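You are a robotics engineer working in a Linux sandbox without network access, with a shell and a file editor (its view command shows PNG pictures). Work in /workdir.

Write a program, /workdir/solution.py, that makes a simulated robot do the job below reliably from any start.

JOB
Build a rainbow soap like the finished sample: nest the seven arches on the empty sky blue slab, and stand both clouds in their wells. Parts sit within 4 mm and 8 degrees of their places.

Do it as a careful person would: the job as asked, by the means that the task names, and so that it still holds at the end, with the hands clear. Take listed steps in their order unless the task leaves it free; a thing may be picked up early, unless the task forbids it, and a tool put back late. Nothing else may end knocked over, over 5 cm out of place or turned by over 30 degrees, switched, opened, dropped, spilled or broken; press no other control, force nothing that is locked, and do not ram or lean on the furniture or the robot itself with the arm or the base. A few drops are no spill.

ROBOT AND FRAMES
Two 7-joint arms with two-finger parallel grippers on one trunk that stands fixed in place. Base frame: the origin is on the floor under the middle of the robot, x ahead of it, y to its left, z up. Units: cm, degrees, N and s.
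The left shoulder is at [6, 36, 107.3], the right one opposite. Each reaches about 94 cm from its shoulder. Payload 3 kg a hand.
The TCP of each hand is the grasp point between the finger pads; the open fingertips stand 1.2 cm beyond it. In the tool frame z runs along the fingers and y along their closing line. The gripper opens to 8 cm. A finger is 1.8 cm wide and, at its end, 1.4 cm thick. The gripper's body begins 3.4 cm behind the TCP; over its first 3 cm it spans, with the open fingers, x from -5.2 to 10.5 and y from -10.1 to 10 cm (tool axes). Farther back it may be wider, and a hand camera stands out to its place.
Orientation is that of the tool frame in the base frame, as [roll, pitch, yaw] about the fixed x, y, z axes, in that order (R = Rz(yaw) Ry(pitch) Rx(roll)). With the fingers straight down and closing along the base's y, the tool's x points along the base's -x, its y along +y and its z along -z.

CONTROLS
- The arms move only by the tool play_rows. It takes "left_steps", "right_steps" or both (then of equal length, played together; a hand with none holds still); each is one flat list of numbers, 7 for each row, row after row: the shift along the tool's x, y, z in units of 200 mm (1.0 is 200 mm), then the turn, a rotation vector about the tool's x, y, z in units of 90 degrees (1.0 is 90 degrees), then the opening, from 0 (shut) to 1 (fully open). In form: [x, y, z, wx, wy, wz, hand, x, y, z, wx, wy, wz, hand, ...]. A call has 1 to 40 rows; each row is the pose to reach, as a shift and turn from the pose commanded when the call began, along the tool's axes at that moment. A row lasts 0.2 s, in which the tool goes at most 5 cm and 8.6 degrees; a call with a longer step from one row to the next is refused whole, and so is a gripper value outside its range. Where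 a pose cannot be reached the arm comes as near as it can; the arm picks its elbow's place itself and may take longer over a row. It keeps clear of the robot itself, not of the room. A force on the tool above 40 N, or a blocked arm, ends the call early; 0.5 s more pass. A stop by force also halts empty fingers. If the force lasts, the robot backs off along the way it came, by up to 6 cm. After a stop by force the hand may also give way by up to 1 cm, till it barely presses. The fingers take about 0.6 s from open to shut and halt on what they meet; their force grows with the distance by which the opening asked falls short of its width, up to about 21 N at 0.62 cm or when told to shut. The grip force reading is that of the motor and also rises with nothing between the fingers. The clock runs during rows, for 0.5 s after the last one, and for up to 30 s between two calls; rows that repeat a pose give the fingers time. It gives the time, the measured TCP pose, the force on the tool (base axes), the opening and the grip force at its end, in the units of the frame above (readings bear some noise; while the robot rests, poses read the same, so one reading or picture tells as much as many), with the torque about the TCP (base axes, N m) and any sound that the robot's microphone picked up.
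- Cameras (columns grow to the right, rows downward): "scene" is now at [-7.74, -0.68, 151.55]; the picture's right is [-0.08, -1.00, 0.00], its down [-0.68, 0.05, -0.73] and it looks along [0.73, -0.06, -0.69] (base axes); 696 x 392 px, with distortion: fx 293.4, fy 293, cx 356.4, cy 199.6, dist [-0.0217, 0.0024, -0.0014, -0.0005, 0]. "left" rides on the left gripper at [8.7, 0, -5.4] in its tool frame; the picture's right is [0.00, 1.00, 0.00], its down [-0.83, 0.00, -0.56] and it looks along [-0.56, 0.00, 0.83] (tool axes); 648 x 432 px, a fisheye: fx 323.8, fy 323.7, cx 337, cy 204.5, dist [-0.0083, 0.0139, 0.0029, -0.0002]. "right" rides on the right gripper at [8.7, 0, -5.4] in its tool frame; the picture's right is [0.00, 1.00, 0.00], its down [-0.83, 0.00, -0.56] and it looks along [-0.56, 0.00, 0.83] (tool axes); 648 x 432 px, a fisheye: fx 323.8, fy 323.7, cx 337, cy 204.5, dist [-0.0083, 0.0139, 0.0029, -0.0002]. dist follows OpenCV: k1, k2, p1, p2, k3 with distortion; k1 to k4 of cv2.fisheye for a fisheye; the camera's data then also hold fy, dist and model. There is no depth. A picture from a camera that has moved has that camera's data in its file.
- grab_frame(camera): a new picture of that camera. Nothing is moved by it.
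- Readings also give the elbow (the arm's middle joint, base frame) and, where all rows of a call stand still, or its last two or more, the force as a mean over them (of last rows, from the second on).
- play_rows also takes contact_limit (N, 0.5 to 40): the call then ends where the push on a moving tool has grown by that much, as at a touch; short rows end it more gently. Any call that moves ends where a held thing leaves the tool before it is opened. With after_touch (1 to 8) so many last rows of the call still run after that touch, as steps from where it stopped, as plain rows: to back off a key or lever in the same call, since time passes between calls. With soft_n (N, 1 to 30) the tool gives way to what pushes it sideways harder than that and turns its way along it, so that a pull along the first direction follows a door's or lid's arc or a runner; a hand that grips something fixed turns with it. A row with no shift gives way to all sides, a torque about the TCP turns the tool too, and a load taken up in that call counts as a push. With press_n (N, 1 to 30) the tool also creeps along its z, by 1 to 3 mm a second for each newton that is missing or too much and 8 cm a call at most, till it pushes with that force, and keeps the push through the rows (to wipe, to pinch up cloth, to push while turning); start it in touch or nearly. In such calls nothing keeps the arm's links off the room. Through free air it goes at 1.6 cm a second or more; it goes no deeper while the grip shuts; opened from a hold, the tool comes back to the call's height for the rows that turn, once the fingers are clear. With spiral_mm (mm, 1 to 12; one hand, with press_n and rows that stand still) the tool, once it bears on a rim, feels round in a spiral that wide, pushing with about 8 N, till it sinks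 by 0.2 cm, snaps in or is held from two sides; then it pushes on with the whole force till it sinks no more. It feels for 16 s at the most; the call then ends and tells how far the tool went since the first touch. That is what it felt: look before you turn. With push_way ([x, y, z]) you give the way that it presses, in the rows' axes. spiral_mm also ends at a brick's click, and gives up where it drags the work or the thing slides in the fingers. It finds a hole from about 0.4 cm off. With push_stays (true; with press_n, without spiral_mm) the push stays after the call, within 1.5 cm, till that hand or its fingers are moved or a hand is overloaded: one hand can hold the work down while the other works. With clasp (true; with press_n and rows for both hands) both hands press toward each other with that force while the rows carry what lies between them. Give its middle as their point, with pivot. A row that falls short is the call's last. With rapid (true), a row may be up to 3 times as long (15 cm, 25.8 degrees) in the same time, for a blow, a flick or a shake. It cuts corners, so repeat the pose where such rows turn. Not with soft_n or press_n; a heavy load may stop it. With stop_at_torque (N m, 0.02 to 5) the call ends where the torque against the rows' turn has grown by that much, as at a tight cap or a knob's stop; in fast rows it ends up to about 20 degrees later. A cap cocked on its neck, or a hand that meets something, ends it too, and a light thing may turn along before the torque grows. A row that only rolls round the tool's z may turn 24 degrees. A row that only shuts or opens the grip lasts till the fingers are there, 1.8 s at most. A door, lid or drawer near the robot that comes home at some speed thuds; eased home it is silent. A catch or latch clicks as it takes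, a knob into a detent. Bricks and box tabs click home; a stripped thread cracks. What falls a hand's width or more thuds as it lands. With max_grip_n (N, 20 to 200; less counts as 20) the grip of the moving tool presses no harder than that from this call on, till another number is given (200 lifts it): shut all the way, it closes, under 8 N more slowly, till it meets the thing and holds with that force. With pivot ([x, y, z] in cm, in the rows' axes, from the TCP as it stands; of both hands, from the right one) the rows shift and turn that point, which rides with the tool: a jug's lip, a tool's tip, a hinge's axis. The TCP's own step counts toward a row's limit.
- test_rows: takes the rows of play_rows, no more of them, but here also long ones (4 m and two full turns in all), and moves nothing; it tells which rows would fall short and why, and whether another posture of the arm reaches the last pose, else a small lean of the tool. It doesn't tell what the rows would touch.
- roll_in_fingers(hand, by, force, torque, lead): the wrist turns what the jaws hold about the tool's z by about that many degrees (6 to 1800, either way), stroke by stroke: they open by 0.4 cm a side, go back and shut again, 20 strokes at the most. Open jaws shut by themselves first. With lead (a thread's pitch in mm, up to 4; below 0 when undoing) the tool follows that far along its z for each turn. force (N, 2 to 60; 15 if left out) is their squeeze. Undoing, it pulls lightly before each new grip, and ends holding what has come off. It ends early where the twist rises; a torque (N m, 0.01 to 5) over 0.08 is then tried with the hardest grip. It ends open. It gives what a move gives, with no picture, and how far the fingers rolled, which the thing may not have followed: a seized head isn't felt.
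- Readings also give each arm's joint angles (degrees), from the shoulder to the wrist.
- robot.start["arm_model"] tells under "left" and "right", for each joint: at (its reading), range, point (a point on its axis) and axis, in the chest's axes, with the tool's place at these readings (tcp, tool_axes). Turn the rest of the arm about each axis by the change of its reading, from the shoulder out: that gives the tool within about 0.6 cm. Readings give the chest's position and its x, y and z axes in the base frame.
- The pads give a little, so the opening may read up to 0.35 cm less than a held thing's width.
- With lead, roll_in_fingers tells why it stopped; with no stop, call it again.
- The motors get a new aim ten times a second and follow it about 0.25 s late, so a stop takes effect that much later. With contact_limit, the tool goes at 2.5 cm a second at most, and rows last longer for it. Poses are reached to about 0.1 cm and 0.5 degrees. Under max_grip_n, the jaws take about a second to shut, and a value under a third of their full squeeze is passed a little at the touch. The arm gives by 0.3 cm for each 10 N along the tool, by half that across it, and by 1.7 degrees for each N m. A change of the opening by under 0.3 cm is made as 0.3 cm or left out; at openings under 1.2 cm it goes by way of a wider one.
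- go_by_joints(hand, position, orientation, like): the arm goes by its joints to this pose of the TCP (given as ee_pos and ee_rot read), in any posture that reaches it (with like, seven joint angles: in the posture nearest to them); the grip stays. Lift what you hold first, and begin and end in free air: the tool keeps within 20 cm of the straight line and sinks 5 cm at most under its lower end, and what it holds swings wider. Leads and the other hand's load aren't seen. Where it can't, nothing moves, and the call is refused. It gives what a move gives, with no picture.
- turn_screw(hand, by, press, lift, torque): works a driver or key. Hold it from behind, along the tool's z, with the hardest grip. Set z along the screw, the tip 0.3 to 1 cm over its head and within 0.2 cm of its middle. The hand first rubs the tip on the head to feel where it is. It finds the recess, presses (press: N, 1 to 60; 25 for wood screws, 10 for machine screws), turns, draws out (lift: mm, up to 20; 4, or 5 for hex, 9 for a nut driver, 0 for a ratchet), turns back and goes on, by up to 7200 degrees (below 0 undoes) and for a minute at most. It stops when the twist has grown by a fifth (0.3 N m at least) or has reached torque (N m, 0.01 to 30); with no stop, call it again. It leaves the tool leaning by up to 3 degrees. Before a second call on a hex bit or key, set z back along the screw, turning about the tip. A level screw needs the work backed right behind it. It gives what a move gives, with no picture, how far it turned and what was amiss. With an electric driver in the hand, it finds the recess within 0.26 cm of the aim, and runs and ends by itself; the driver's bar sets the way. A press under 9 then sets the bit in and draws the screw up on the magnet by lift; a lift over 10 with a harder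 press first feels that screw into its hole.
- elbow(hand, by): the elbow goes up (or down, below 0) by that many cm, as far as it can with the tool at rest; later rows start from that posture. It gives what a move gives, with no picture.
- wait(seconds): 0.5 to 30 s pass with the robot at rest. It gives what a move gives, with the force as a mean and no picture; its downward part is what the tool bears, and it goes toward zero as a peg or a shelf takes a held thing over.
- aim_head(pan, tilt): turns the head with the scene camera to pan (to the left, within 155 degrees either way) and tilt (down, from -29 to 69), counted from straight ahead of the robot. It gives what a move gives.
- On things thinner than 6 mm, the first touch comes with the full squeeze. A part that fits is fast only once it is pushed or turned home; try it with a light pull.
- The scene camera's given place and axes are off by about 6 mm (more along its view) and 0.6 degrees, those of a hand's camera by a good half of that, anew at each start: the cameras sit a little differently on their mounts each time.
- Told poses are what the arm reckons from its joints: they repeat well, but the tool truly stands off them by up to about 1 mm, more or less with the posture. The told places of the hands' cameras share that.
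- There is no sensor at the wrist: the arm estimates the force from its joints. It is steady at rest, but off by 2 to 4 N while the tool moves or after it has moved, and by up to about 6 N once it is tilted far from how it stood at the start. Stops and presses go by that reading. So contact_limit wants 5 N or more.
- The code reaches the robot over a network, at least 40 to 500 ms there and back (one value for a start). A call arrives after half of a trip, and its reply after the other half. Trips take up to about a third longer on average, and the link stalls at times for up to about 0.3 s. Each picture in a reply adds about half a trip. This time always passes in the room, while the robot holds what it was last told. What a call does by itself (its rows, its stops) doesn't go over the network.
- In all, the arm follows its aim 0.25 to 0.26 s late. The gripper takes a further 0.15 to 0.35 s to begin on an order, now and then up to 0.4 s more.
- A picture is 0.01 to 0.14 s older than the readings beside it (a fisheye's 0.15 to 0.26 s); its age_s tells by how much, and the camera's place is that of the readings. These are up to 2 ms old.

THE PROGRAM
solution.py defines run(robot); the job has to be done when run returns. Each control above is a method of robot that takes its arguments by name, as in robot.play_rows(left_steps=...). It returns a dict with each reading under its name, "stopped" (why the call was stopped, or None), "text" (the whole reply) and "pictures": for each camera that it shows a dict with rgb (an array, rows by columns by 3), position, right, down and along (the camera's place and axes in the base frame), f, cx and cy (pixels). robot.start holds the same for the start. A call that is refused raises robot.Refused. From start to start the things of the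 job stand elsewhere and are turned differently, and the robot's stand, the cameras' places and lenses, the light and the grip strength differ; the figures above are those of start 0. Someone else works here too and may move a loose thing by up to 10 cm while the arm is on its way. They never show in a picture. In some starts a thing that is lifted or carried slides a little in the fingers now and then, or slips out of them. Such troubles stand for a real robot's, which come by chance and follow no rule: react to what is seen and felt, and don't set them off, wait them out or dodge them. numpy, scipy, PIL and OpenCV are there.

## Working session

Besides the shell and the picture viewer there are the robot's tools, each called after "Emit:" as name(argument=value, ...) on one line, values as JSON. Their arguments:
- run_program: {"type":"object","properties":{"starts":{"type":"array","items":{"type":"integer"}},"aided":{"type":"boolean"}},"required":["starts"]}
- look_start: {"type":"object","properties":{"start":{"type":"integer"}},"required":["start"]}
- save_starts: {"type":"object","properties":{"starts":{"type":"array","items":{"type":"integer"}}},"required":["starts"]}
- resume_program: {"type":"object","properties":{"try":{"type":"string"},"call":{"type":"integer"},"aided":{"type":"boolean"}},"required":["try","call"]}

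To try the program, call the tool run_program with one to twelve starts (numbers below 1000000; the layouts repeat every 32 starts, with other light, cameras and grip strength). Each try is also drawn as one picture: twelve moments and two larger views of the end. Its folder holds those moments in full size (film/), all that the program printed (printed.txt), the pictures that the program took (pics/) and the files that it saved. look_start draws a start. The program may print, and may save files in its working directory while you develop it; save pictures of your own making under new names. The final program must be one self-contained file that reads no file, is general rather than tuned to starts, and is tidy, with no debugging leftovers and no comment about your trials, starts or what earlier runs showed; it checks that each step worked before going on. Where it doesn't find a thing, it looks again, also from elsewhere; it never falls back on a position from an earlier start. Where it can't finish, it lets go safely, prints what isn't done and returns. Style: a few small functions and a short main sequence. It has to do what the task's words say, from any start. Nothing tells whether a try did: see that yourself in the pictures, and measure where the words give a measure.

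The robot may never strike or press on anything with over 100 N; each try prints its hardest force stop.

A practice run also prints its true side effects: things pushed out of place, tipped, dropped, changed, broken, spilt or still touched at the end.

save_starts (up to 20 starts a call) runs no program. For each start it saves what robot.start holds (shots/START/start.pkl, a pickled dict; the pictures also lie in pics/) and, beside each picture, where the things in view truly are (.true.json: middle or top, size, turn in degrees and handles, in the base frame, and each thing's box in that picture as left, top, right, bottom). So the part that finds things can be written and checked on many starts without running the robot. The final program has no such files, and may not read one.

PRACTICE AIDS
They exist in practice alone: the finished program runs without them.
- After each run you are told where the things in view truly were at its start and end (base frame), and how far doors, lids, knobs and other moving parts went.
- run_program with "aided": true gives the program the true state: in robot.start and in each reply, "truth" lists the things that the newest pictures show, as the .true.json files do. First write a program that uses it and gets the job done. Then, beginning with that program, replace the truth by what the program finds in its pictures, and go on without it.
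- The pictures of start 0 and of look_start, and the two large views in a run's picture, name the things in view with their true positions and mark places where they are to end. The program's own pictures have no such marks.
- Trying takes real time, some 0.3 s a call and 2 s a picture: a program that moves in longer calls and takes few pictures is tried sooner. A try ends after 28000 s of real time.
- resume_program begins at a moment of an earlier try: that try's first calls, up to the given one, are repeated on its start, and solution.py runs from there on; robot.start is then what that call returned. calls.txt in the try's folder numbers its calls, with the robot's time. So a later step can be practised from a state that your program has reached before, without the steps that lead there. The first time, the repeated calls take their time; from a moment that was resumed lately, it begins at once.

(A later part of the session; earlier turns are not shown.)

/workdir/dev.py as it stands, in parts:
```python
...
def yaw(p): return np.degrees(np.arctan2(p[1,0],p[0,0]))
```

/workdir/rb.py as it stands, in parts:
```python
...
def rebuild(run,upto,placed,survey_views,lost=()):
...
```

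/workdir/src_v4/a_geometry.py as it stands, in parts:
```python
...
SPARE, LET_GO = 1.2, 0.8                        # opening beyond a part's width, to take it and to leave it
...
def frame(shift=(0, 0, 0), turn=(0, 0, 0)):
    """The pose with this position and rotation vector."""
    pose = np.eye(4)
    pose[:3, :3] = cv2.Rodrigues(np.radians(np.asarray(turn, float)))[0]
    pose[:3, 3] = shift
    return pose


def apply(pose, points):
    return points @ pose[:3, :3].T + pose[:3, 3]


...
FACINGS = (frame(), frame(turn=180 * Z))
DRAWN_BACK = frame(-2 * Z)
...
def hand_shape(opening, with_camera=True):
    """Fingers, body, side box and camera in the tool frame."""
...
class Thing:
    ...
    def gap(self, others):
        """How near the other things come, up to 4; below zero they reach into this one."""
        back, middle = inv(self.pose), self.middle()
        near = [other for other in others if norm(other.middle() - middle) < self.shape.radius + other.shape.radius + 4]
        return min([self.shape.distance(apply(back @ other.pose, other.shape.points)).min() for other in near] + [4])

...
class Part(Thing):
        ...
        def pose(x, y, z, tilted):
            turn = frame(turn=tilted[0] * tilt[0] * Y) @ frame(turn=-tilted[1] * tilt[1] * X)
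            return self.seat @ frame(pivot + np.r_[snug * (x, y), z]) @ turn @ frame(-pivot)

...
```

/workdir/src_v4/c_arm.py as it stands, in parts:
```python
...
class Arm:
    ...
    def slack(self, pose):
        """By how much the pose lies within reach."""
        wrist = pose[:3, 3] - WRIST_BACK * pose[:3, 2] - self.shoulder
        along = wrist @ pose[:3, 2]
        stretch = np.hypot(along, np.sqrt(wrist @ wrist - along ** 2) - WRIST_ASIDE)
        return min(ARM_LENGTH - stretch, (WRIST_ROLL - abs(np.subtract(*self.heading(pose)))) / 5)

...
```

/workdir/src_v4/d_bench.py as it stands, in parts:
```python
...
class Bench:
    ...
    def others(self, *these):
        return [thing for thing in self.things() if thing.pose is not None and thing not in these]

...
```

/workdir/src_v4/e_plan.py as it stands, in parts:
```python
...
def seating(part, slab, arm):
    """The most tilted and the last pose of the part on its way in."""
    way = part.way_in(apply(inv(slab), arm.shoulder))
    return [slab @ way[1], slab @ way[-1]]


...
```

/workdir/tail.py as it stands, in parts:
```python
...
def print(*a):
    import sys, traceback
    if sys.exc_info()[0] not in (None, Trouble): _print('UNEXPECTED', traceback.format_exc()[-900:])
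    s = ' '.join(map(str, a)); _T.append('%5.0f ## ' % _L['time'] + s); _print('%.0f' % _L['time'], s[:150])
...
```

Emit:
run_program(starts=[156,159,130,141,148,153], aided=true)

```text
start 156: the program ran to its end; ended at 889 s after 403 calls; force stops 0; side effects: none; picture: runs/052_start156/film.png
truly, at the start (base frame, cm): sky blue soap slab middle [79.5, 2.3, 77.1], turned -85.0 degrees; purple soap arch middle [82.8, -18.2, 76.7], turned 138.0 degrees; blue soap arch middle [69.6, 12.2, 77.0], turned -87.0 degrees; teal soap arch middle [73.6, -16.1, 77.4], turned -1.0 degrees; green soap arch middle [63.3, 14.0, 77.7], turned -63.0 degrees; yellow soap arch middle [65.2, -17.5, 78.0], turned -131.0 degrees; orange soap arch middle [61.6, -1.2, 78.4], turned -92.0 degrees; red soap arch middle [65.0, 29.3, 78.7], turned -81.0 degrees; soap cloud middle [71.1, 3.1, 77.3], turned 8.0 degrees; soap cloud middle [70.4, -6.4, 77.3], turned -42.0 degrees; sample sign middle [71.9, 23.1, 77.1], turned -102.0 degrees; soap base cube middle [88.9, -11.0, 77.8], turned 5.0 degrees; finished rainbow soap middle [79.6, 17.5, 79.4], turned -92.0 degrees; soap base cube middle [90.0, -6.1, 77.8], turned -28.0 degrees; soap base cube middle [92.9, -10.3, 77.8], turned 33.0 degrees
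truly, at the end (base frame, cm): sky blue soap slab middle [75.3, 2.0, 77.1], turned -86.0 degrees; purple soap arch middle [76.5, 2.1, 78.1], turned -86.0 degrees; blue soap arch middle [76.5, 2.2, 78.4], turned 94.0 degrees; teal soap arch middle [76.5, 2.2, 78.8], turned 94.0 degrees; green soap arch middle [76.5, 2.2, 79.1], turned -86.0 degrees; yellow soap arch middle [76.5, 2.2, 79.4], turned -86.0 degrees; orange soap arch middle [76.5, 2.2, 79.8], turned -86.0 degrees; red soap arch middle [76.5, 2.1, 80.1], turned -86.0 degrees; soap cloud middle [72.9, 5.5, 78.7], turned -86.0 degrees; soap cloud middle [73.4, -1.8, 78.7], turned -86.0 degrees
245 Trouble: DROP blue arch at [0.31 -0.41 2.36].
324    TEXT right hand out of reach, approached as far as the arm can: row 15 (row 15: the arm is stretched; short by 0.4 cm and 8.0 degrees)
493 Trouble: DROP yellow arch at [-0.11 -3.28 6.30].
706 Trouble: DROP cloud at [1.89 -3.20 6.30].
889 cpu 159 elbow 105.42 [20, -33, -23, 145, -14, 67, 6, 12, -32, -16, 146, -9, 66, 3]

start 159: the program ran to its end; ended at 5067 s after 1617 calls; force stops 0; side effects: none; picture: runs/052_start159/film.png
truly, at the start (base frame, cm): sky blue soap slab middle [83.2, 8.1, 77.1], turned -173.0 degrees; purple soap arch middle [71.3, -6.6, 76.7], turned 52.0 degrees; blue soap arch middle [71.3, 5.2, 77.0], turned -87.0 degrees; teal soap arch middle [80.9, -18.3, 77.4], turned -83.0 degrees; green soap arch middle [65.5, 6.7, 77.7], turned -92.0 degrees; yellow soap arch middle [64.1, -18.6, 78.0], turned -11.0 degrees; orange soap arch middle [63.1, -6.9, 78.4], turned -92.0 degrees; red soap arch middle [77.1, 37.9, 78.7], turned -28.0 degrees; soap cloud middle [64.1, 13.3, 77.3], turned -161.0 degrees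; soap cloud middle [77.1, -2.2, 77.3], turned -72.0 degrees; sample sign middle [68.5, 23.4, 77.1], turned -56.0 degrees; soap base cube middle [88.9, -11.0, 77.8], turned 5.0 degrees; soap base cube middle [90.0, -6.1, 77.8], turned -28.0 degrees; finished rainbow soap middle [80.0, 21.1, 79.4], turned -96.0 degrees
truly, at the end (base frame, cm): sky blue soap slab middle [75.1, 7.9, 77.1], turned -175.0 degrees; purple soap arch middle [75.2, 6.7, 78.1], turned 5.0 degrees; blue soap arch middle [75.2, 6.7, 78.4], turned -175.0 degrees; teal soap arch middle [75.2, 6.6, 78.8], turned -175.0 degrees; green soap arch middle [75.2, 6.6, 79.1], turned -175.0 degrees; yellow soap arch middle [75.2, 6.6, 79.4], turned 5.0 degrees; orange soap arch middle [75.2, 6.7, 79.8], turned -175.0 degrees; red soap arch middle [75.3, 6.7, 80.1], turned 5.0 degrees; soap cloud middle [68.9, -2.0, 76.7], turned -90.0 degrees; soap cloud middle [77.1, -2.2, 77.3], turned -72.0 degrees; sample sign middle [68.5, 23.4, 77.1], turned -56.0 degrees
 yellow arch slipped out of the fingers.
1591    STOP stopped in row 12 (left hand): the held thing left the tool; the commanded  [0.40 0.10 0.30]
1591 Trouble: the red arch slipped out of the fingers.
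1735 Trouble: the cloud is not where it was slid to.
1949    STOP stopped in row 9 (left hand): the force on the tool changed by as much as w [1.80 -1.50 2.70]
1949 Trouble: the left hand was stopped on its way.
2017 Trouble: the cloud is not where it was slid to.
2357 Trouble: the cloud is not where it was slid to.
2477    STOP stopped in row 5 (left hand): the force on the tool changed by as much as w [0.40 0.20 1.90]
2477 Trouble: the left hand was stopped on its way.
2601 Trouble: the cloud is not where it was slid to.
2859 Trouble: the cloud is not where it was slid to.
3269    STOP stopped in row 4 (left hand): the held thing left the tool; the commanded p [0.00 -0.80 2.20]
3269 Trouble: the cloud slipped out of the fingers.
3464    STOP stopped in row 5 (right hand): the held thing left the tool; the commanded  [-0.10 -0.90 0.20]
3464 Trouble: the cloud slipped out of the fingers.
3585    TEXT left hand out of reach, approached as far as the arm can: row 16 (row 16: the arm is stretched; short by 0.2 cm and 3.0 degrees)
3827    TEXT right hand out of reach, approached as far as the arm can: row 19 (row 19: joint 1 at its end (1 is at the shoulder); short by 0.2 cm and 6.0 
4024 Trouble: there is no way to bring the cloud to its seat.
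4520 Trouble: there is no way to bring the cloud to its seat.
4526    TEXT right hand out of reach, approached as far as the arm can: row 4 (row 4: joint 1 at its end (1 is at the shoulder); short by 0.9 cm and 8.0 de
4600    STOP stopped in row 20 (right hand): the held thing left the tool; the commanded [-1.50 -0.60 -0.30]
4600 Trouble: the cloud slipped out of the fingers.
4733    STOP stopped in row 4 (right hand): the held thing left the tool; the commanded  [-2.40 0.60 -0.20]
4733 Trouble: the cloud slipped out of the fingers.
4924    STOP stopped in row 4 (right hand): the held thing left the tool; the commanded  [-1.00 -0.80 -1.30]
4924 Trouble: the cloud slipped out of the fingers.
5059    STOP stopped in row 4 (left hand): the held thing left the tool; the commanded p [-0.80 -3.80 4.10]
5059 Trouble: the cloud slipped out of the fingers.
5066 Not done: the cloud is not in its place.
5066 Not done: the cloud is not in its place.
5066 cpu 8549 elbow 106.0 [3, -31, -8, 146, -5, 65, -2, 8, -31, -13, 145, -7, 66, 0]

start 130: the program ran to its end; ended at 869 s after 377 calls; force stops 0; side effects: none; picture: runs/052_start130/film.png
truly, at the start (base frame, cm): sky blue soap slab middle [79.3, -10.3, 77.1], turned -78.0 degrees; purple soap arch middle [81.2, -26.3, 76.7], turned 68.0 degrees; blue soap arch middle [71.9, 1.4, 77.0], turned -86.0 degrees; teal soap arch middle [72.9, -26.8, 77.4], turned 159.0 degrees; green soap arch middle [64.3, -0.3, 77.7], turned -90.0 degrees; yellow soap arch middle [65.1, -28.7, 78.0], turned -111.0 degrees; orange soap arch middle [63.6, -13.9, 78.4], turned 104.0 degrees; red soap arch middle [65.4, 12.8, 78.7], turned -121.0 degrees; soap cloud middle [59.7, -3.1, 77.3], turned 73.0 degrees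; soap cloud middle [71.0, -18.3, 77.3], turned -58.0 degrees; sample sign middle [73.0, 11.5, 77.1], turned -90.0 degrees; finished rainbow soap middle [79.2, 9.5, 79.4], turned -90.0 degrees
truly, at the end (base frame, cm): sky blue soap slab middle [77.5, -11.0, 77.1], turned -74.0 degrees; purple soap arch middle [78.7, -10.6, 78.1], turned -74.0 degrees; blue soap arch middle [78.7, -10.7, 78.4], turned -74.0 degrees; teal soap arch middle [78.7, -10.6, 78.8], turned 106.0 degrees; green soap arch middle [78.7, -10.6, 79.1], turned 106.0 degrees; yellow soap arch middle [78.7, -10.6, 79.4], turned 106.0 degrees; orange soap arch middle [78.7, -10.6, 79.8], turned -74.0 degrees; red soap arch middle [78.7, -10.6, 80.1], turned 106.0 degrees; soap cloud middle [74.4, -8.0, 78.7], turned -74.0 degrees; soap cloud middle [76.5, -15.1, 78.7], turned -73.0 degrees
95 Trouble: DROP purple arch at [-0.47 0.30 2.27].
262 Trouble: DROP teal arch at [-2.59 1.36 6.30].
492 Trouble: DROP orange arch at [-2.50 0.20 6.30].
697 Trouble: DROP cloud at [-1.08 -2.94 6.30].
868 cpu 184 elbow 110.49 [21, -34, -24, 145, -14, 67, 6, -3, -31, -3, 146, -1, 65, -5]

start 141: the program ran to its end; ended at 5238 s after 1278 calls; force stops 0; side effects: none; picture: runs/052_start141/film.png
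truly, at the start (base frame, cm): sky blue soap slab middle [85.2, -8.7, 77.1], turned -87.0 degrees; purple soap arch middle [84.5, -28.0, 76.7], turned 35.0 degrees; blue soap arch middle [76.2, 1.1, 77.0], turned -90.0 degrees; teal soap arch middle [76.6, -25.8, 77.4], turned -133.0 degrees; green soap arch middle [68.7, 4.0, 77.7], turned -52.0 degrees; yellow soap arch middle [70.0, -27.5, 78.0], turned -86.0 degrees; orange soap arch middle [67.4, -13.1, 78.4], turned -83.0 degrees; red soap arch middle [70.4, 21.0, 78.7], turned -78.0 degrees; soap cloud middle [77.4, -13.9, 77.3], turned -117.0 degrees; soap cloud middle [74.2, -7.5, 77.3], turned 131.0 degrees; sample sign middle [77.2, 10.1, 77.1], turned -101.0 degrees; finished rainbow soap middle [84.8, 7.2, 79.4], turned -90.0 degrees
truly, at the end (base frame, cm): sky blue soap slab middle [79.1, -10.4, 77.1], turned -87.0 degrees; purple soap arch middle [80.3, -10.4, 78.1], turned 93.0 degrees; blue soap arch middle [80.3, -10.4, 78.4], turned -87.0 degrees; teal soap arch middle [80.3, -10.4, 78.8], turned -87.0 degrees; green soap arch middle [80.4, -10.4, 79.1], turned -87.0 degrees; yellow soap arch middle [73.1, -18.7, 78.0], turned -80.0 degrees; orange soap arch middle [67.4, -13.1, 78.4], turned -83.0 degrees; red soap arch middle [70.4, 21.0, 78.7], turned -78.0 degrees; soap cloud middle [72.9, -18.0, 77.4], turned 90.0 degrees; soap cloud middle [67.0, 11.9, 77.4], turned 180.0 degrees
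79 Trouble: the blue arch is not where it was.
301 Trouble: DROP blue arch at [-0.46 0.02 1.62].
376    STOP stopped in row 4 (right hand): the held thing left the tool; the commanded  [-0.10 0.50 -1.70]
376 Trouble: the teal arch slipped out of the fingers.
511    STOP stopped in row 8 (right hand): the held thing left the tool; the commanded  [-0.70 0.20 -1.20]
511 Trouble: the yellow arch slipped out of the fingers.
721 Trouble: the cloud was not found.
889 Trouble: the cloud was not found.
1061 Trouble: the cloud was not found.
1244 Trouble: the cloud was not found.
1420 Trouble: the cloud was not found.
1605 Trouble: the cloud was not found.
1789 Trouble: the cloud was not found.
1975 Trouble: the cloud was not found.
2157 Trouble: the cloud was not found.
2338 Trouble: the cloud was not found.
2513 Trouble: the cloud was not found.
2690 Trouble: the cloud was not found.
2860 Trouble: the cloud was not found.
3041 Trouble: the cloud was not found.
3218 Trouble: the cloud was not found.
3397 Trouble: the cloud was not found.
3580 Trouble: the cloud was not found.
3753 Trouble: the cloud was not found.
3940 Trouble: the cloud was not found.
4118 Trouble: the cloud was not found.
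4291 Trouble: the cloud was not found.
4468 Trouble: the cloud was not found.
4645 Trouble: the cloud was not found.
4825 Trouble: the cloud was not found.
5013 Trouble: the cloud was not found.
5206 Trouble: the cloud was not found.
5238 Not done: the yellow arch is not in its place.
5238 Not done: the orange arch is not in its place.
5238 Not done: the red arch is not in its place.
5238 Not done: the cloud is not in its place.
5238 Not done: the cloud is not in its place.
5238 cpu 3072 elbow 109.69 [21, -33, -24, 145, -14, 67, 6, -18, -31, 10, 145, 6, 65, -11]

start 148: the program ran to its end; ended at 924 s after 435 calls; force stops 0; side effects: none; picture: runs/052_start148/film.png
truly, at the start (base frame, cm): sky blue soap slab middle [79.7, -0.5, 77.1], turned -83.0 degrees; purple soap arch middle [83.5, -18.5, 76.7], turned 175.0 degrees; blue soap arch middle [74.1, 36.3, 77.0], turned -78.0 degrees; teal soap arch middle [76.9, -14.5, 77.4], turned -47.0 degrees; green soap arch middle [63.6, 7.3, 77.7], turned -99.0 degrees; yellow soap arch middle [65.0, -18.8, 78.0], turned -99.0 degrees; orange soap arch middle [67.5, -4.0, 78.4], turned -83.0 degrees; red soap arch middle [64.3, 20.6, 78.7], turned 88.0 degrees; soap cloud middle [72.7, 9.2, 77.3], turned 180.0 degrees; soap cloud middle [69.7, 13.4, 77.3], turned 140.0 degrees; sample sign middle [71.2, 24.3, 77.1], turned -64.0 degrees; finished rainbow soap middle [80.6, 22.8, 79.4], turned -90.0 degrees
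truly, at the end (base frame, cm): sky blue soap slab middle [74.8, -1.8, 77.1], turned -85.0 degrees; purple soap arch middle [75.9, -1.7, 78.1], turned 94.0 degrees; blue soap arch middle [76.0, -1.7, 78.4], turned -85.0 degrees; teal soap arch middle [76.0, -1.7, 78.8], turned -85.0 degrees; green soap arch middle [76.0, -1.7, 79.1], turned -85.0 degrees; yellow soap arch middle [76.0, -1.7, 79.4], turned -85.0 degrees; orange soap arch middle [76.0, -1.7, 79.8], turned -85.0 degrees; red soap arch middle [75.9, -1.7, 80.1], turned 95.0 degrees; soap cloud middle [72.3, 1.6, 78.7], turned -85.0 degrees; soap cloud middle [73.0, -5.7, 78.7], turned 95.0 degrees
203    TEXT right hand out of reach, approached as far as the arm can: row 1 (row 1: the arm is stretched; short by 0.4 cm and 0.0 degrees)
207 Trouble: DROP teal arch at [-1.32 1.88 6.30].
319 Trouble: DROP teal arch at [0.42 -0.34 2.04].
425 Trouble: DROP teal arch at [0.46 0.36 1.83].
538 Trouble: DROP teal arch at [1.91 0.39 6.30].
924 cpu 154 elbow 108.02 [9, -31, -14, 145, -8, 66, 0, -17, -31, 10, 145, 6, 65, -11]

start 153: the program ran to its end; ended at 1129 s after 468 calls; force stops 0; side effects: none; picture: runs/052_start153/film.png
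truly, at the start (base frame, cm): sky blue soap slab middle [85.3, -16.6, 77.1], turned -87.0 degrees; purple soap arch middle [83.2, -27.4, 76.7], turned -95.0 degrees; blue soap arch middle [77.2, -5.3, 77.0], turned 141.0 degrees; teal soap arch middle [83.8, -33.7, 77.4], turned -61.0 degrees; green soap arch middle [69.3, -5.1, 77.7], turned 111.0 degrees; yellow soap arch middle [69.1, -31.0, 78.0], turned -88.0 degrees; orange soap arch middle [68.4, -20.0, 78.4], turned 88.0 degrees; red soap arch middle [72.3, 6.3, 78.7], turned -87.0 degrees; soap cloud middle [77.1, -25.3, 77.3], turned -154.0 degrees; soap cloud middle [76.4, -20.0, 77.3], turned 70.0 degrees; sample sign middle [78.4, 4.0, 77.1], turned -89.0 degrees; finished rainbow soap middle [85.5, 4.5, 79.4], turned -88.0 degrees
truly, at the end (base frame, cm): sky blue soap slab middle [80.8, -17.5, 77.1], turned -87.0 degrees; blue soap arch middle [82.0, -17.5, 78.4], turned -87.0 degrees; teal soap arch middle [82.0, -17.5, 78.8], turned 93.0 degrees; green soap arch middle [82.0, -17.4, 79.1], turned -87.0 degrees; yellow soap arch middle [82.0, -17.4, 79.4], turned 92.0 degrees; orange soap arch middle [82.1, -17.4, 79.8], turned 93.0 degrees; red soap arch middle [82.0, -17.4, 80.1], turned 93.0 degrees; soap cloud middle [78.8, -21.3, 78.7], turned 93.0 degrees; soap cloud middle [78.5, -13.9, 78.7], turned -88.0 degrees
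239 Trouble: DROP blue arch at [-0.15 -0.05 1.50].
563 Trouble: DROP cloud at [-0.27 0.24 2.03].
708 Trouble: DROP cloud at [2.84 2.47 6.30].
812 Trouble: the cloud is not where it was slid to.
989 Trouble: DROP cloud at [0.79 2.58 6.30].
1129 cpu 277 elbow 108.0 [7, -31, -12, 145, -7, 65, 0, -2, -30, -4, 145, -2, 65, -5]
```

```bash
cd /workdir; grep -v 'refine\|share\|review\|verify\|force\|locate slab' runs/052_start159/log.txt | awk '$1>=1580 && $1<=3300' | cut -c1-175
```

```text
 1580 locate red arch q0.91 [76.94 32.45 76.02] -24.8 err [-0.06 -0.05 0.00] 0.2 tilt 0 v228
 1584 taken red arch q0.00 [76.96 32.49 76.02] -24.6 err [-0.05 -0.02 0.00] 0.4 tilt 0 ('left', 3.36)
 1588 load red arch q0.80 [75.30 6.55 83.68] 4.4 err [0.10 -0.03 -0.04] -0.6 tilt 0 [-0.08 -0.00 0.07 -0.31 0.00 -0.16] v229
 1591 ##    STOP stopped in row 12 (left hand): the held thing left the tool; the commanded  [0.40 0.10 0.30]
 1591 ## Trouble: the red arch slipped out of the fingers.
 1625 seek red arch q0.93 [75.24 6.68 77.34] 4.8 err [-0.06 -0.02 -0.08] -0.2 tilt 0 (0.91,) v237
 1645 routes cloud q0.00 []
 1645 slide cloud q0.00 [64.12 13.33 76.02] -161.1 err [0.02 0.03 0.05] -0.1 tilt 0 [0.00 4.00 0.00 0.00 0.03]
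 1678 locate cloud q0.86 [64.12 13.33 76.02] -161.4 err [0.02 0.03 0.05] -0.4 tilt 0 v242
 1682 locate cloud q0.90 [64.15 13.33 76.02] -161.5 err [0.05 0.03 0.05] -0.5 tilt 0 v243
 1690 slid cloud q0.92 [64.35 15.54 76.02] -160.9 err [0.05 -0.06 -0.05] -0.9 tilt 0 v244
 1690 routes cloud q0.00 []
 1690 slide cloud q0.00 [64.35 15.54 76.02] -160.9 err [0.05 -0.06 -0.05] -0.9 tilt 0 [4.00 0.00 0.00 0.00 0.03]
 1723 locate cloud q0.78 [64.34 15.56 76.02] -160.6 err [0.04 -0.04 -0.05] -0.6 tilt 0 v245
 1726 locate cloud q0.83 [64.34 15.55 76.02] -160.9 err [0.04 -0.05 -0.05] -0.9 tilt 0 v246
 1735 slid cloud q0.79 [65.13 15.73 76.02] -161.3 err [-0.07 0.03 -0.05] -0.3 tilt 0 v247
 1735 ## Trouble: the cloud is not where it was slid to.
 1797 seek cloud q0.91 [65.15 15.71 76.02] -161.4 err [-0.05 0.01 -0.05] -0.4 tilt 0 (0.96,) v255
 1818 routes cloud q0.00 []
 1818 slide cloud q0.00 [65.15 15.71 76.02] -161.4 err [-0.05 0.01 -0.05] -0.4 tilt 0 [3.86 -1.04 0.00 0.00 0.04]
 1852 locate cloud q0.83 [65.15 15.70 76.02] -161.4 err [-0.05 -0.00 -0.05] -0.4 tilt 0 v260
 1855 locate cloud q0.86 [65.14 15.70 76.02] -161.8 err [-0.06 0.00 -0.05] -0.8 tilt 0 v261
 1864 slid cloud q0.90 [65.52 15.67 76.02] -161.7 err [0.02 -0.03 -0.05] -0.7 tilt 0 v262
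 1864 routes cloud q0.00 []
 1864 slide cloud q0.00 [65.52 15.67 76.02] -161.7 err [0.02 -0.03 -0.05] -0.7 tilt 0 [4.00 0.00 0.00 0.00 0.04]
 1897 locate cloud q0.84 [65.54 15.67 76.02] -161.2 err [0.04 -0.03 -0.05] -0.2 tilt 0 v263
 1900 locate cloud q0.81 [65.54 15.67 76.02] -161.7 err [0.04 -0.03 -0.05] -0.7 tilt 0 v264
 1909 slid cloud q0.86 [66.37 15.87 76.02] -162.8 err [-0.03 -0.03 -0.05] 0.2 tilt 0 v265
 1909 routes cloud q0.00 []
 1909 slide cloud q0.00 [66.37 15.87 76.02] -162.8 err [-0.03 -0.03 -0.05] 0.2 tilt 0 [-2.83 -2.83 0.00 0.00 0.03]
 1943 locate cloud q1.00 [66.39 15.85 76.02] -162.6 err [-0.01 -0.05 -0.05] 0.4 tilt 0 v266
 1946 locate cloud q0.90 [66.40 15.83 76.02] -162.7 err [-0.00 -0.07 -0.05] 0.3 tilt 0 v267
 1949 ## Trouble: the left hand was stopped on its way.
 1971 routes cloud q0.00 []
 1971 slide cloud q0.00 [66.40 15.83 76.02] -162.7 err [-0.00 -0.07 -0.05] 0.3 tilt 0 [-2.83 -2.83 0.00 0.00 0.03]
 2005 locate cloud q0.87 [66.38 15.83 76.02] -163.0 err [-0.02 -0.07 -0.05] -0.0 tilt 0 v273
 2008 locate cloud q0.88 [66.38 15.85 76.02] -163.4 err [-0.02 -0.05 -0.05] -0.4 tilt 0 v274
 2017 slid cloud q0.79 [64.31 13.94 76.02] -162.7 err [0.01 -0.06 -0.05] 0.3 tilt 0 v275
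 2017 ## Trouble: the cloud is not where it was slid to.
 2071 seek cloud q0.91 [64.31 13.90 76.02] 17.1 err [0.01 -0.10 -0.05] 0.1 tilt 0 (0.89,) v283
 2088 routes cloud q0.00 []
 2088 slide cloud q0.00 [64.31 13.90 76.02] 17.1 err [0.01 -0.10 -0.05] 0.1 tilt 0 [3.46 2.00 0.00 0.00 0.03]
 2122 locate cloud q0.78 [64.29 13.95 76.02] 16.9 err [-0.01 -0.05 -0.05] -0.1 tilt 0 v288
 2125 locate cloud q0.75 [64.30 13.97 76.02] 16.9 err [0.00 -0.03 -0.05] -0.1 tilt 0 v289
 2134 slid cloud q0.86 [66.58 15.44 76.02] 17.5 err [-0.02 0.04 -0.05] -0.5 tilt 0 v290
 2134 routes cloud q0.00 []
 2134 slide cloud q0.00 [66.58 15.44 76.02] 17.5 err [-0.02 0.04 -0.05] -0.5 tilt 0 [-3.46 -2.00 0.00 0.00 0.03]
 2166 locate cloud q0.82 [66.59 15.41 76.02] 17.6 err [-0.01 0.01 -0.05] -0.4 tilt 0 v291
 2169 locate cloud q0.85 [66.57 15.41 76.02] 17.3 err [-0.03 0.01 -0.05] -0.7 tilt 0 v292
 2178 slid cloud q0.85 [64.12 13.97 76.02] 17.4 err [0.02 -0.03 -0.05] -0.6 tilt 0 v293
 2178 routes cloud q0.00 []
 2178 slide cloud q0.00 [64.12 13.97 76.02] 17.4 err [0.02 -0.03 -0.05] -0.6 tilt 0 [3.46 2.00 0.00 0.00 0.03]
 2211 locate cloud q0.82 [64.10 13.95 76.02] 17.3 err [-0.00 -0.05 -0.05] -0.7 tilt 0 v294
 2214 locate cloud q0.82 [64.07 13.94 76.02] 17.1 err [-0.03 -0.06 -0.05] -0.9 tilt 0 v295
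 2223 slid cloud q0.84 [66.32 15.41 76.02] 17.4 err [0.02 0.01 -0.05] -0.6 tilt 0 v296
 2223 routes cloud q0.00 []
 2223 slide cloud q0.00 [66.32 15.41 76.02] 17.4 err [0.02 0.01 -0.05] -0.6 tilt 0 [-3.46 -2.00 0.00 0.00 0.03]
 2255 locate cloud q0.83 [66.30 15.38 76.02] 17.5 err [0.00 -0.02 -0.05] -0.5 tilt 0 v297
 2259 locate cloud q0.86 [66.36 15.41 76.02] 17.4 err [0.06 0.01 -0.05] -0.6 tilt 0 v298
 2268 slid cloud q0.80 [63.87 13.98 76.02] 17.3 err [-0.03 -0.02 -0.05] -0.7 tilt 0 v299
 2268 routes cloud q0.00 []
 2268 slide cloud q0.00 [63.87 13.98 76.02] 17.3 err [-0.03 -0.02 -0.05] -0.7 tilt 0 [3.46 2.00 0.00 0.00 0.03]
 2300 locate cloud q0.80 [63.83 13.99 76.02] 17.3 err [-0.07 -0.01 -0.05] -0.7 tilt 0 v300
 2303 locate cloud q0.85 [63.89 14.01 76.02] 17.1 err [-0.01 0.01 -0.05] -0.9 tilt 0 v301
 2312 slid cloud q0.83 [66.27 15.49 76.02] 17.5 err [-0.03 -0.01 -0.05] -0.5 tilt 0 v302
 2312 routes cloud q0.00 []
 2312 slide cloud q0.00 [66.27 15.49 76.02] 17.5 err [-0.03 -0.01 -0.05] -0.5 tilt 0 [-3.46 -2.00 0.00 0.00 0.03]
 2344 locate cloud q0.84 [66.31 15.49 76.02] 17.4 err [0.01 -0.01 -0.05] -0.6 tilt 0 v303
 2348 locate cloud q0.81 [66.25 15.49 76.02] 17.2 err [-0.05 -0.01 -0.05] -0.8 tilt 0 v304
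 2357 slid cloud q0.78 [63.68 13.95 76.02] 17.5 err [-0.02 -0.05 -0.05] 0.5 tilt 0 v305
 2357 ## Trouble: the cloud is not where it was slid to.
 2417 seek cloud q0.91 [63.69 13.96 76.02] 17.4 err [-0.01 -0.04 -0.05] 0.4 tilt 0 (0.88,) v313
 2435 routes cloud q0.00 []
 2435 slide cloud q0.00 [63.69 13.96 76.02] 17.4 err [-0.01 -0.04 -0.05] 0.4 tilt 0 [3.46 2.00 0.00 0.00 0.03]
 2469 locate cloud q0.79 [63.67 13.95 76.02] 17.2 err [-0.03 -0.05 -0.05] 0.2 tilt 0 v318
 2472 locate cloud q0.86 [63.68 13.97 76.02] 16.9 err [-0.02 -0.03 -0.05] -0.1 tilt 0 v319
 2477 ## Trouble: the left hand was stopped on its way.
 2537 seek cloud q0.93 [63.91 14.14 76.02] 17.5 err [0.01 0.04 -0.05] -0.5 tilt 0 (0.93,) v327
 2555 routes cloud q0.00 []
 2555 slide cloud q0.00 [63.91 14.14 76.02] 17.5 err [0.01 0.04 -0.05] -0.5 tilt 0 [3.86 1.04 0.00 0.00 0.03]
 2589 locate cloud q0.78 [63.90 14.13 76.02] 17.5 err [0.00 0.03 -0.05] -0.5 tilt 0 v332
 2592 locate cloud q0.87 [63.90 14.14 76.02] 17.2 err [0.00 0.04 -0.05] -0.8 tilt 0 v333
 2601 slid cloud q0.73 [66.48 15.02 76.02] 17.3 err [-0.02 0.02 -0.05] -0.7 tilt 0 v334
 2601 ## Trouble: the cloud is not where it was slid to.
 2658 seek cloud q0.91 [66.50 15.03 76.02] 17.5 err [0.00 0.03 -0.05] -0.5 tilt 0 (0.9,) v342
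 2679 routes cloud q0.00 []
 2679 slide cloud q0.00 [66.50 15.03 76.02] 17.5 err [0.00 0.03 -0.05] -0.5 tilt 0 [-3.46 2.00 0.00 0.00 0.03]
 2713 locate cloud q0.79 [66.49 14.99 76.02] 17.1 err [-0.01 -0.01 -0.05] -0.9 tilt 0 v347
 2716 locate cloud q0.87 [66.51 15.01 76.02] 16.9 err [0.01 0.01 -0.05] -1.1 tilt 0 v348
 2725 slid cloud q0.88 [66.26 15.04 76.02] 16.3 err [-0.04 -0.06 -0.05] -1.7 tilt 0 v349
 2725 routes cloud q0.00 []
 2725 slide cloud q0.00 [66.26 15.04 76.02] 16.3 err [-0.04 -0.06 -0.05] -1.7 tilt 0 [-2.83 2.83 0.00 0.00 0.03]
 2757 locate cloud q0.84 [66.25 15.05 76.02] 17.1 err [-0.05 -0.05 -0.05] -0.9 tilt 0 v350
 2761 locate cloud q0.78 [66.25 15.06 76.02] 17.2 err [-0.05 -0.04 -0.05] -0.8 tilt 0 v351
 2770 slid cloud q0.88 [64.32 16.95 76.02] 17.4 err [0.02 -0.05 -0.05] -0.6 tilt 0 v352
 2770 routes cloud q0.00 []
 2770 slide cloud q0.00 [64.32 16.95 76.02] 17.4 err [0.02 -0.05 -0.05] -0.6 tilt 0 [1.04 -3.86 0.00 0.00 0.03]
 2802 locate cloud q0.78 [64.32 16.94 76.02] 17.5 err [0.02 -0.06 -0.05] -0.5 tilt 0 v353
 2805 locate cloud q0.86 [64.32 16.97 76.02] 17.3 err [0.02 -0.03 -0.05] -0.7 tilt 0 v354
 2814 slid cloud q0.94 [64.85 14.75 76.02] 17.4 err [0.05 -0.05 -0.05] -0.6 tilt 0 v355
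 2814 routes cloud q0.00 []
 2814 slide cloud q0.00 [64.85 14.75 76.02] 17.4 err [0.05 -0.05 -0.05] -0.6 tilt 0 [-1.04 3.86 0.00 0.00 0.03]
 2847 locate cloud q0.83 [64.84 14.74 76.02] 17.7 err [0.04 -0.06 -0.05] -0.3 tilt 0 v356
 2850 locate cloud q0.85 [64.80 14.77 76.02] 17.4 err [-0.00 -0.03 -0.05] -0.6 tilt 0 v357
 2859 slid cloud q0.35 [64.21 16.12 76.02] 19.1 err [-0.09 -0.38 0.65] -0.9 tilt 90 v358
 2859 ## Trouble: the cloud is not where it was slid to.
 2919 seek cloud q0.96 [64.75 15.19 76.72] -160.7 err [0.01 -0.06 0.02] -0.7 tilt 90 (0.93,) v366
 2939 routes cloud q0.00 []
 2939 shift cloud q0.00 [67.94 0.94 76.72] -45.0 err [-10.10 2.20 -0.58] 27.0 tilt 0 (2.34, 'left', 90)
 2974 locate cloud q0.98 [64.74 15.26 76.72] -160.2 err [-0.01 0.01 0.02] -0.2 tilt 90 v371
 2978 locate cloud q0.98 [64.75 15.23 76.72] -160.4 err [0.01 -0.02 0.02] -0.4 tilt 90 v372
 2982 taken cloud q0.00 [64.75 15.23 76.72] -160.4 err [0.01 -0.02 0.02] -0.4 tilt 90 ('left', 3.91)
 2986 load cloud q1.00 [67.94 0.85 84.51] -45.3 err [0.00 0.02 0.03] -0.3 tilt 90 [-0.01 -0.00 0.02 -0.69 -0.01 0.05] v373
 2995 routes cloud q0.00 []
 2995 shift cloud q0.00 [67.94 0.94 76.72] -45.0 err [-0.00 0.10 -7.78] -0.0 tilt 90 (2.36, 'right', 90)
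 3039 locate cloud q0.98 [67.90 0.91 76.72] -44.8 err [-0.03 -0.03 0.02] 0.2 tilt 90 v374
 3042 locate cloud q0.95 [67.92 0.92 76.72] -44.7 err [-0.01 -0.02 0.02] 0.3 tilt 90 v375
 3046 taken cloud q0.00 [67.88 0.96 76.72] -44.7 err [-0.05 0.02 0.02] 0.3 tilt 90 ('right', 3.95)
 3048 load cloud q0.98 [67.96 0.94 84.46] -44.9 err [0.03 0.00 -0.03] 0.1 tilt 90 [-0.02 -0.00 0.01 -0.29 -0.24 -0.07] v376
 3057 routes cloud q0.00 []
 3057 shift cloud q0.00 [67.94 0.94 76.72] -45.0 err [-0.00 -0.00 -7.78] -0.0 tilt 90 (2.38, 'left', 90)
 3099 locate cloud q0.91 [67.92 0.87 76.72] -44.5 err [-0.01 -0.07 0.02] 0.5 tilt 90 v377
 3102 locate cloud q1.00 [67.89 0.88 76.72] -44.9 err [-0.04 -0.06 0.02] 0.1 tilt 90 v378
 3106 taken cloud q0.00 [67.90 0.87 76.72] -45.0 err [-0.04 -0.07 0.02] -0.0 tilt 90 ('left', 3.91)
 3108 load cloud q1.00 [67.93 0.98 84.49] -45.0 err [-0.01 0.04 -0.00] -0.0 tilt 90 [-0.03 -0.00 0.02 -0.28 -0.04 0.07] v379
 3118 routes cloud q0.00 []
 3118 shift cloud q0.00 [67.94 0.94 76.72] -45.0 err [-0.00 -0.00 -7.78] -0.0 tilt 90 (2.38, 'left', 90)
 3151 locate cloud q1.00 [67.90 0.91 76.72] -45.2 err [-0.04 -0.02 0.02] -0.2 tilt 90 v380
 3154 locate cloud q0.96 [67.90 0.92 76.72] -45.0 err [-0.04 -0.02 0.02] 0.0 tilt 90 v381
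 3158 taken cloud q0.00 [67.88 0.95 76.72] -45.0 err [-0.06 0.01 0.02] -0.0 tilt 90 ('left', 3.91)
 3160 load cloud q1.00 [67.93 0.94 84.45] -45.1 err [-0.01 0.00 -0.03] -0.1 tilt 90 [-0.05 -0.00 0.03 -0.69 -0.06 0.05] v382
 3170 routes cloud q0.00 []
 3170 shift cloud q0.00 [67.94 0.94 76.72] -45.0 err [-0.00 -0.00 -7.78] -0.0 tilt 90 (3.63, 'left', 62)
 3208 locate cloud q0.99 [67.89 0.95 76.72] 135.1 err [-0.05 0.01 0.02] 0.1 tilt 90 v383
 3212 locate cloud q1.00 [67.88 0.91 76.72] 134.9 err [-0.06 -0.02 0.02] -0.1 tilt 90 v384
 3216 taken cloud q0.00 [67.91 0.89 76.72] 135.1 err [-0.03 -0.05 0.02] 0.1 tilt 90 ('left', 3.93)
 3217 load cloud q0.97 [67.84 0.85 85.01] 135.1 err [0.03 0.03 0.03] 0.1 tilt 102 [-0.02 0.00 0.02 0.07 -0.04 0.01] v385
 3227 routes cloud q0.00 []
 3227 shift cloud q0.00 [67.94 0.94 76.72] -45.0 err [0.10 0.10 -7.98] -0.0 tilt 102 (3.63, 'left', 62)
 3260 locate cloud q1.00 [67.91 0.92 76.72] 134.9 err [-0.03 -0.01 0.02] -0.1 tilt 90 v386
 3264 locate cloud q1.00 [67.91 0.92 76.72] 135.0 err [-0.02 -0.02 0.02] -0.0 tilt 90 v387
 3268 taken cloud q0.00 [67.91 0.92 76.72] 135.0 err [-0.03 -0.01 0.02] -0.0 tilt 90 ('left', 3.93)
 3269 ##    STOP stopped in row 4 (left hand): the held thing left the tool; the commanded p [0.00 -0.80 2.20]
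 3269 ## Trouble: the cloud slipped out of the fingers.
```

```bash
cd /workdir && grep '##' runs/052_start159/log.txt | awk '$1<1600' | cut -c1-120
```

```text
   95 ##    STOP stopped in row 4 (right hand): the held thing left the tool; the commanded  [-0.10 0.80 2.00]
   95 ## Trouble: the blue arch slipped out of the fingers.
  174 ##    STOP stopped in row 5 (right hand): the held thing left the tool; the commanded  [-0.40 1.00 0.40]
  174 ## Trouble: the blue arch slipped out of the fingers.
  288 ##    STOP stopped in row 5 (left hand): the held thing left the tool; the commanded p [0.00 -1.10 1.30]
  288 ## Trouble: the green arch slipped out of the fingers.
  425 ## Trouble: DROP blue arch at [-1.05 1.28 6.30].
  532 ## Trouble: the blue arch still lies on the slab.
  619 ## Trouble: DROP blue arch at [0.32 0.37 1.86].
  750 ##    STOP stopped in row 11 (right hand): the held thing left the tool; the commanded [0.30 -0.80 1.40]
  750 ## Trouble: the blue arch slipped out of the fingers.
  822 ## Trouble: the blue arch is not where it was slid to.
  906 ## Trouble: the blue arch still lies on the slab.
  987 ## Trouble: DROP blue arch at [-2.61 0.07 6.30].
 1094 ##    STOP stopped in row 4 (right hand): the held thing left the tool; the commanded  [3.10 0.80 0.30]
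 1094 ## Trouble: the blue arch slipped out of the fingers.
 1176 ##    STOP stopped in row 8 (right hand): the held thing left the tool; the commanded  [0.30 -1.70 0.00]
 1176 ## Trouble: the blue arch slipped out of the fingers.
 1358 ##    STOP stopped in row 9 (left hand): the held thing left the tool; the commanded p [1.30 -1.50 0.90]
 1358 ## Trouble: the yellow arch slipped out of the fingers.
 1438 ##    STOP stopped in row 4 (left hand): the held thing left the tool; the commanded p [1.80 -0.70 -0.20]
 1438 ## Trouble: the yellow arch slipped out of the fingers.
 1591 ##    STOP stopped in row 12 (left hand): the held thing left the tool; the commanded  [0.40 0.10 0.30]
 1591 ## Trouble: the red arch slipped out of the fingers.
```

```bash
cd /workdir && grep 'slid slab\|pull\|slide slab' runs/052_start159/log.txt | cut -c1-170; grep 'review slab' runs/052_start159/log.txt | awk 'NR%4==1' | cut -c1-120 | head; grep 'sample' runs/052_start159/log.txt | head -4 | cut -c1-150
cat > dbg3.py <<'E'
from rb import *
r,b,views=rebuild('052_start159',241,7,[0,1])
b.parts[7].pose=frame((64.12,13.33,b.table),-161*Z); b.parts[8].pose=frame((77.1,-2.2,b.table),-72*Z)
print(b.slab.pose[:3,3],yaw(b.slab.pose),b.sample.pose[:3,3],yaw(b.sample.pose))
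for o in b.parts[7:]:
  print('seat',apply(b.slab.pose@o.seat,np.zeros(3)))
  for arm in b.arms:
    for g in o.seating_grips:
        for f in FACINGS:
            ts=[p@f@g.pose for p in seating(o,b.slab.pose,arm)]
            sl=min(min(arm.slack(t),arm.slack(t@DRAWN_BACK)) for t in ts)
            if sl>-.5:
                hs=[Thing('hand',None,hand_shape(g.width+LET_GO),t) for t in ts]
                print('  ',arm.side,g.cost*40,round(sl,1),[(x.name,[round(float(h.gap([x])),2) for h in hs]) for x in b.others(o) if min(h.gap([x]) for h in hs)<.3])
E
python3 dbg3.py
```

```text
   63 pull slab q0.00 [-8.00 -0.00 -0.00]
  133 pull slab q0.00 [-8.00 -0.00 -0.00]
  209 pull slab q0.00 [-8.00 -0.00 -0.00]
  327 pull slab q0.00 [-8.00 -0.00 -0.00]
  327 slide slab q0.00 [83.20 8.03 76.02] -172.8 err [-0.00 -0.07 0.02] 0.2 tilt 0 [-8.00 -0.00 -0.00 0.00 2.09]
  366 slid slab q0.97 [75.34 7.63 76.02] -174.2 err [0.04 -0.07 0.02] -0.2 tilt 0 v47
  592 review slab q0.88 [75.03 7.83 76.02] -174.9 err [0.03 0.03 0.02] 0.1 tilt 0 v76
 1154 review slab q0.95 [75.07 7.69 76.02] -175.0 err [-0.03 -0.01 0.02] 0.0 tilt 0 v158
 1645 review slab q0.93 [75.11 7.85 76.02] -175.1 err [0.01 -0.05 0.02] -0.1 tilt 0 v240
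 2435 review slab q0.94 [75.12 7.83 76.02] -175.1 err [0.02 -0.07 0.02] -0.1 tilt 0 v316
 3356 review slab q0.93 [75.10 7.82 76.02] -175.1 err [-0.00 -0.08 0.02] -0.1 tilt 0 v398
 4686 review slab q0.94 [75.12 7.82 76.02] -175.0 err [0.02 -0.08 0.02] -0.0 tilt 0 v487
    5 search sample q0.53 [80.12 20.84 75.72] -92.5 err [0.12 -0.26 -0.31] 3.5 tilt 0 [0.01, 0.4]
   63 refine sample q0.91 [80.02 21.15 76.02] -95.7 err [0.02 0.05 -0.00] 0.3 tilt 0 [-0.31 -0.11 0.00 0.00 0.00 -3.18] v5
  381 share sample q0.69 (1.0,) v50
  520 share sample q0.68 (0.5,) v67
[75.11  7.85 76.02] -175.08473610654943 [80.12 20.84 75.72] -92.54072922697584
seat [78.61 10.32 77.41]
   left 0.0 3.5 [('sample', [0.21, 1.67]), ('slab', [0.21, -0.03])]
   left 0.0 -0.3 [('slab', [0.21, -0.03])]
   left 8.0 2.2 [('slab', [0.3, -0.3])]
   left 8.0 -0.2 [('sample', [0.21, 1.33]), ('slab', [0.13, 0.29])]
   left 8.0 4.6 [('sample', [0.12, 0.27]), ('slab', [0.13, 0.29])]
   left 8.0 -0.3 [('slab', [0.3, -0.3])]
   left 15.0 0.9 [('slab', [0.04, -0.54])]
   left 15.0 -0.2 [('sample', [-0.32, 0.68]), ('slab', [0.11, 0.2])]
   left 15.0 5.4 [('sample', [-0.22, -0.01]), ('slab', [0.11, 0.2])]
   left 15.0 -0.4 [('slab', [0.04, -0.54])]
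   left 22.0 -0.2 [('sample', [-0.38, 0.08]), ('slab', [0.04, 0.08])]
   left 22.0 6.1 [('sample', [-1.04, 0.07]), ('slab', [0.04, 0.08])]
   left 30.0 -0.2 [('sample', [-0.63, -0.43]), ('slab', [-0.08, 0.08])]
   left 30.0 6.6 [('sample', [-1.65, -0.42]), ('slab', [-0.08, 0.08])]
   left 38.0 -0.2 [('sample', [-1.24, -0.47]), ('slab', [-0.08, -0.0])]
   left 38.0 7.0 [('sample', [-1.59, -1.33]), ('slab', [-0.08, -0.0])]
seat [71.23  9.69 77.41]
   right 8.0 0.8 [('slab', [0.39, -0.3])]
   right 15.0 2.2 [('slab', [0.53, -0.54])]
   right 22.0 3.4 [('slab', [0.24, -0.78])]
   right 30.0 4.5 [('slab', [-0.32, -0.88])]
   right 38.0 5.4 [('slab', [-0.66, -0.79])]
   left 0.0 10.1 [('slab', [0.29, -0.03])]
   left 8.0 8.7 [('slab', [0.39, -0.3])]
   left 8.0 11.3 [('slab', [0.16, 0.29])]
   left 15.0 7.3 [('slab', [0.53, -0.54])]
   left 15.0 12.2 [('slab', [0.18, 0.2])]
   left 22.0 5.7 [('slab', [0.24, -0.78])]
   left 22.0 12.9 [('slab', [0.07, 0.08])]
   left 30.0 3.8 [('slab', [-0.32, -0.88])]
   left 30.0 13.5 [('slab', [-0.04, 0.08])]
   left 38.0 1.8 [('slab', [-0.66, -0.79])]
   left 38.0 13.9 [('sample', [-0.18, 0.41]), ('slab', [-0.04, -0.0]), ('cloud', [0.19, 1.3])]
```

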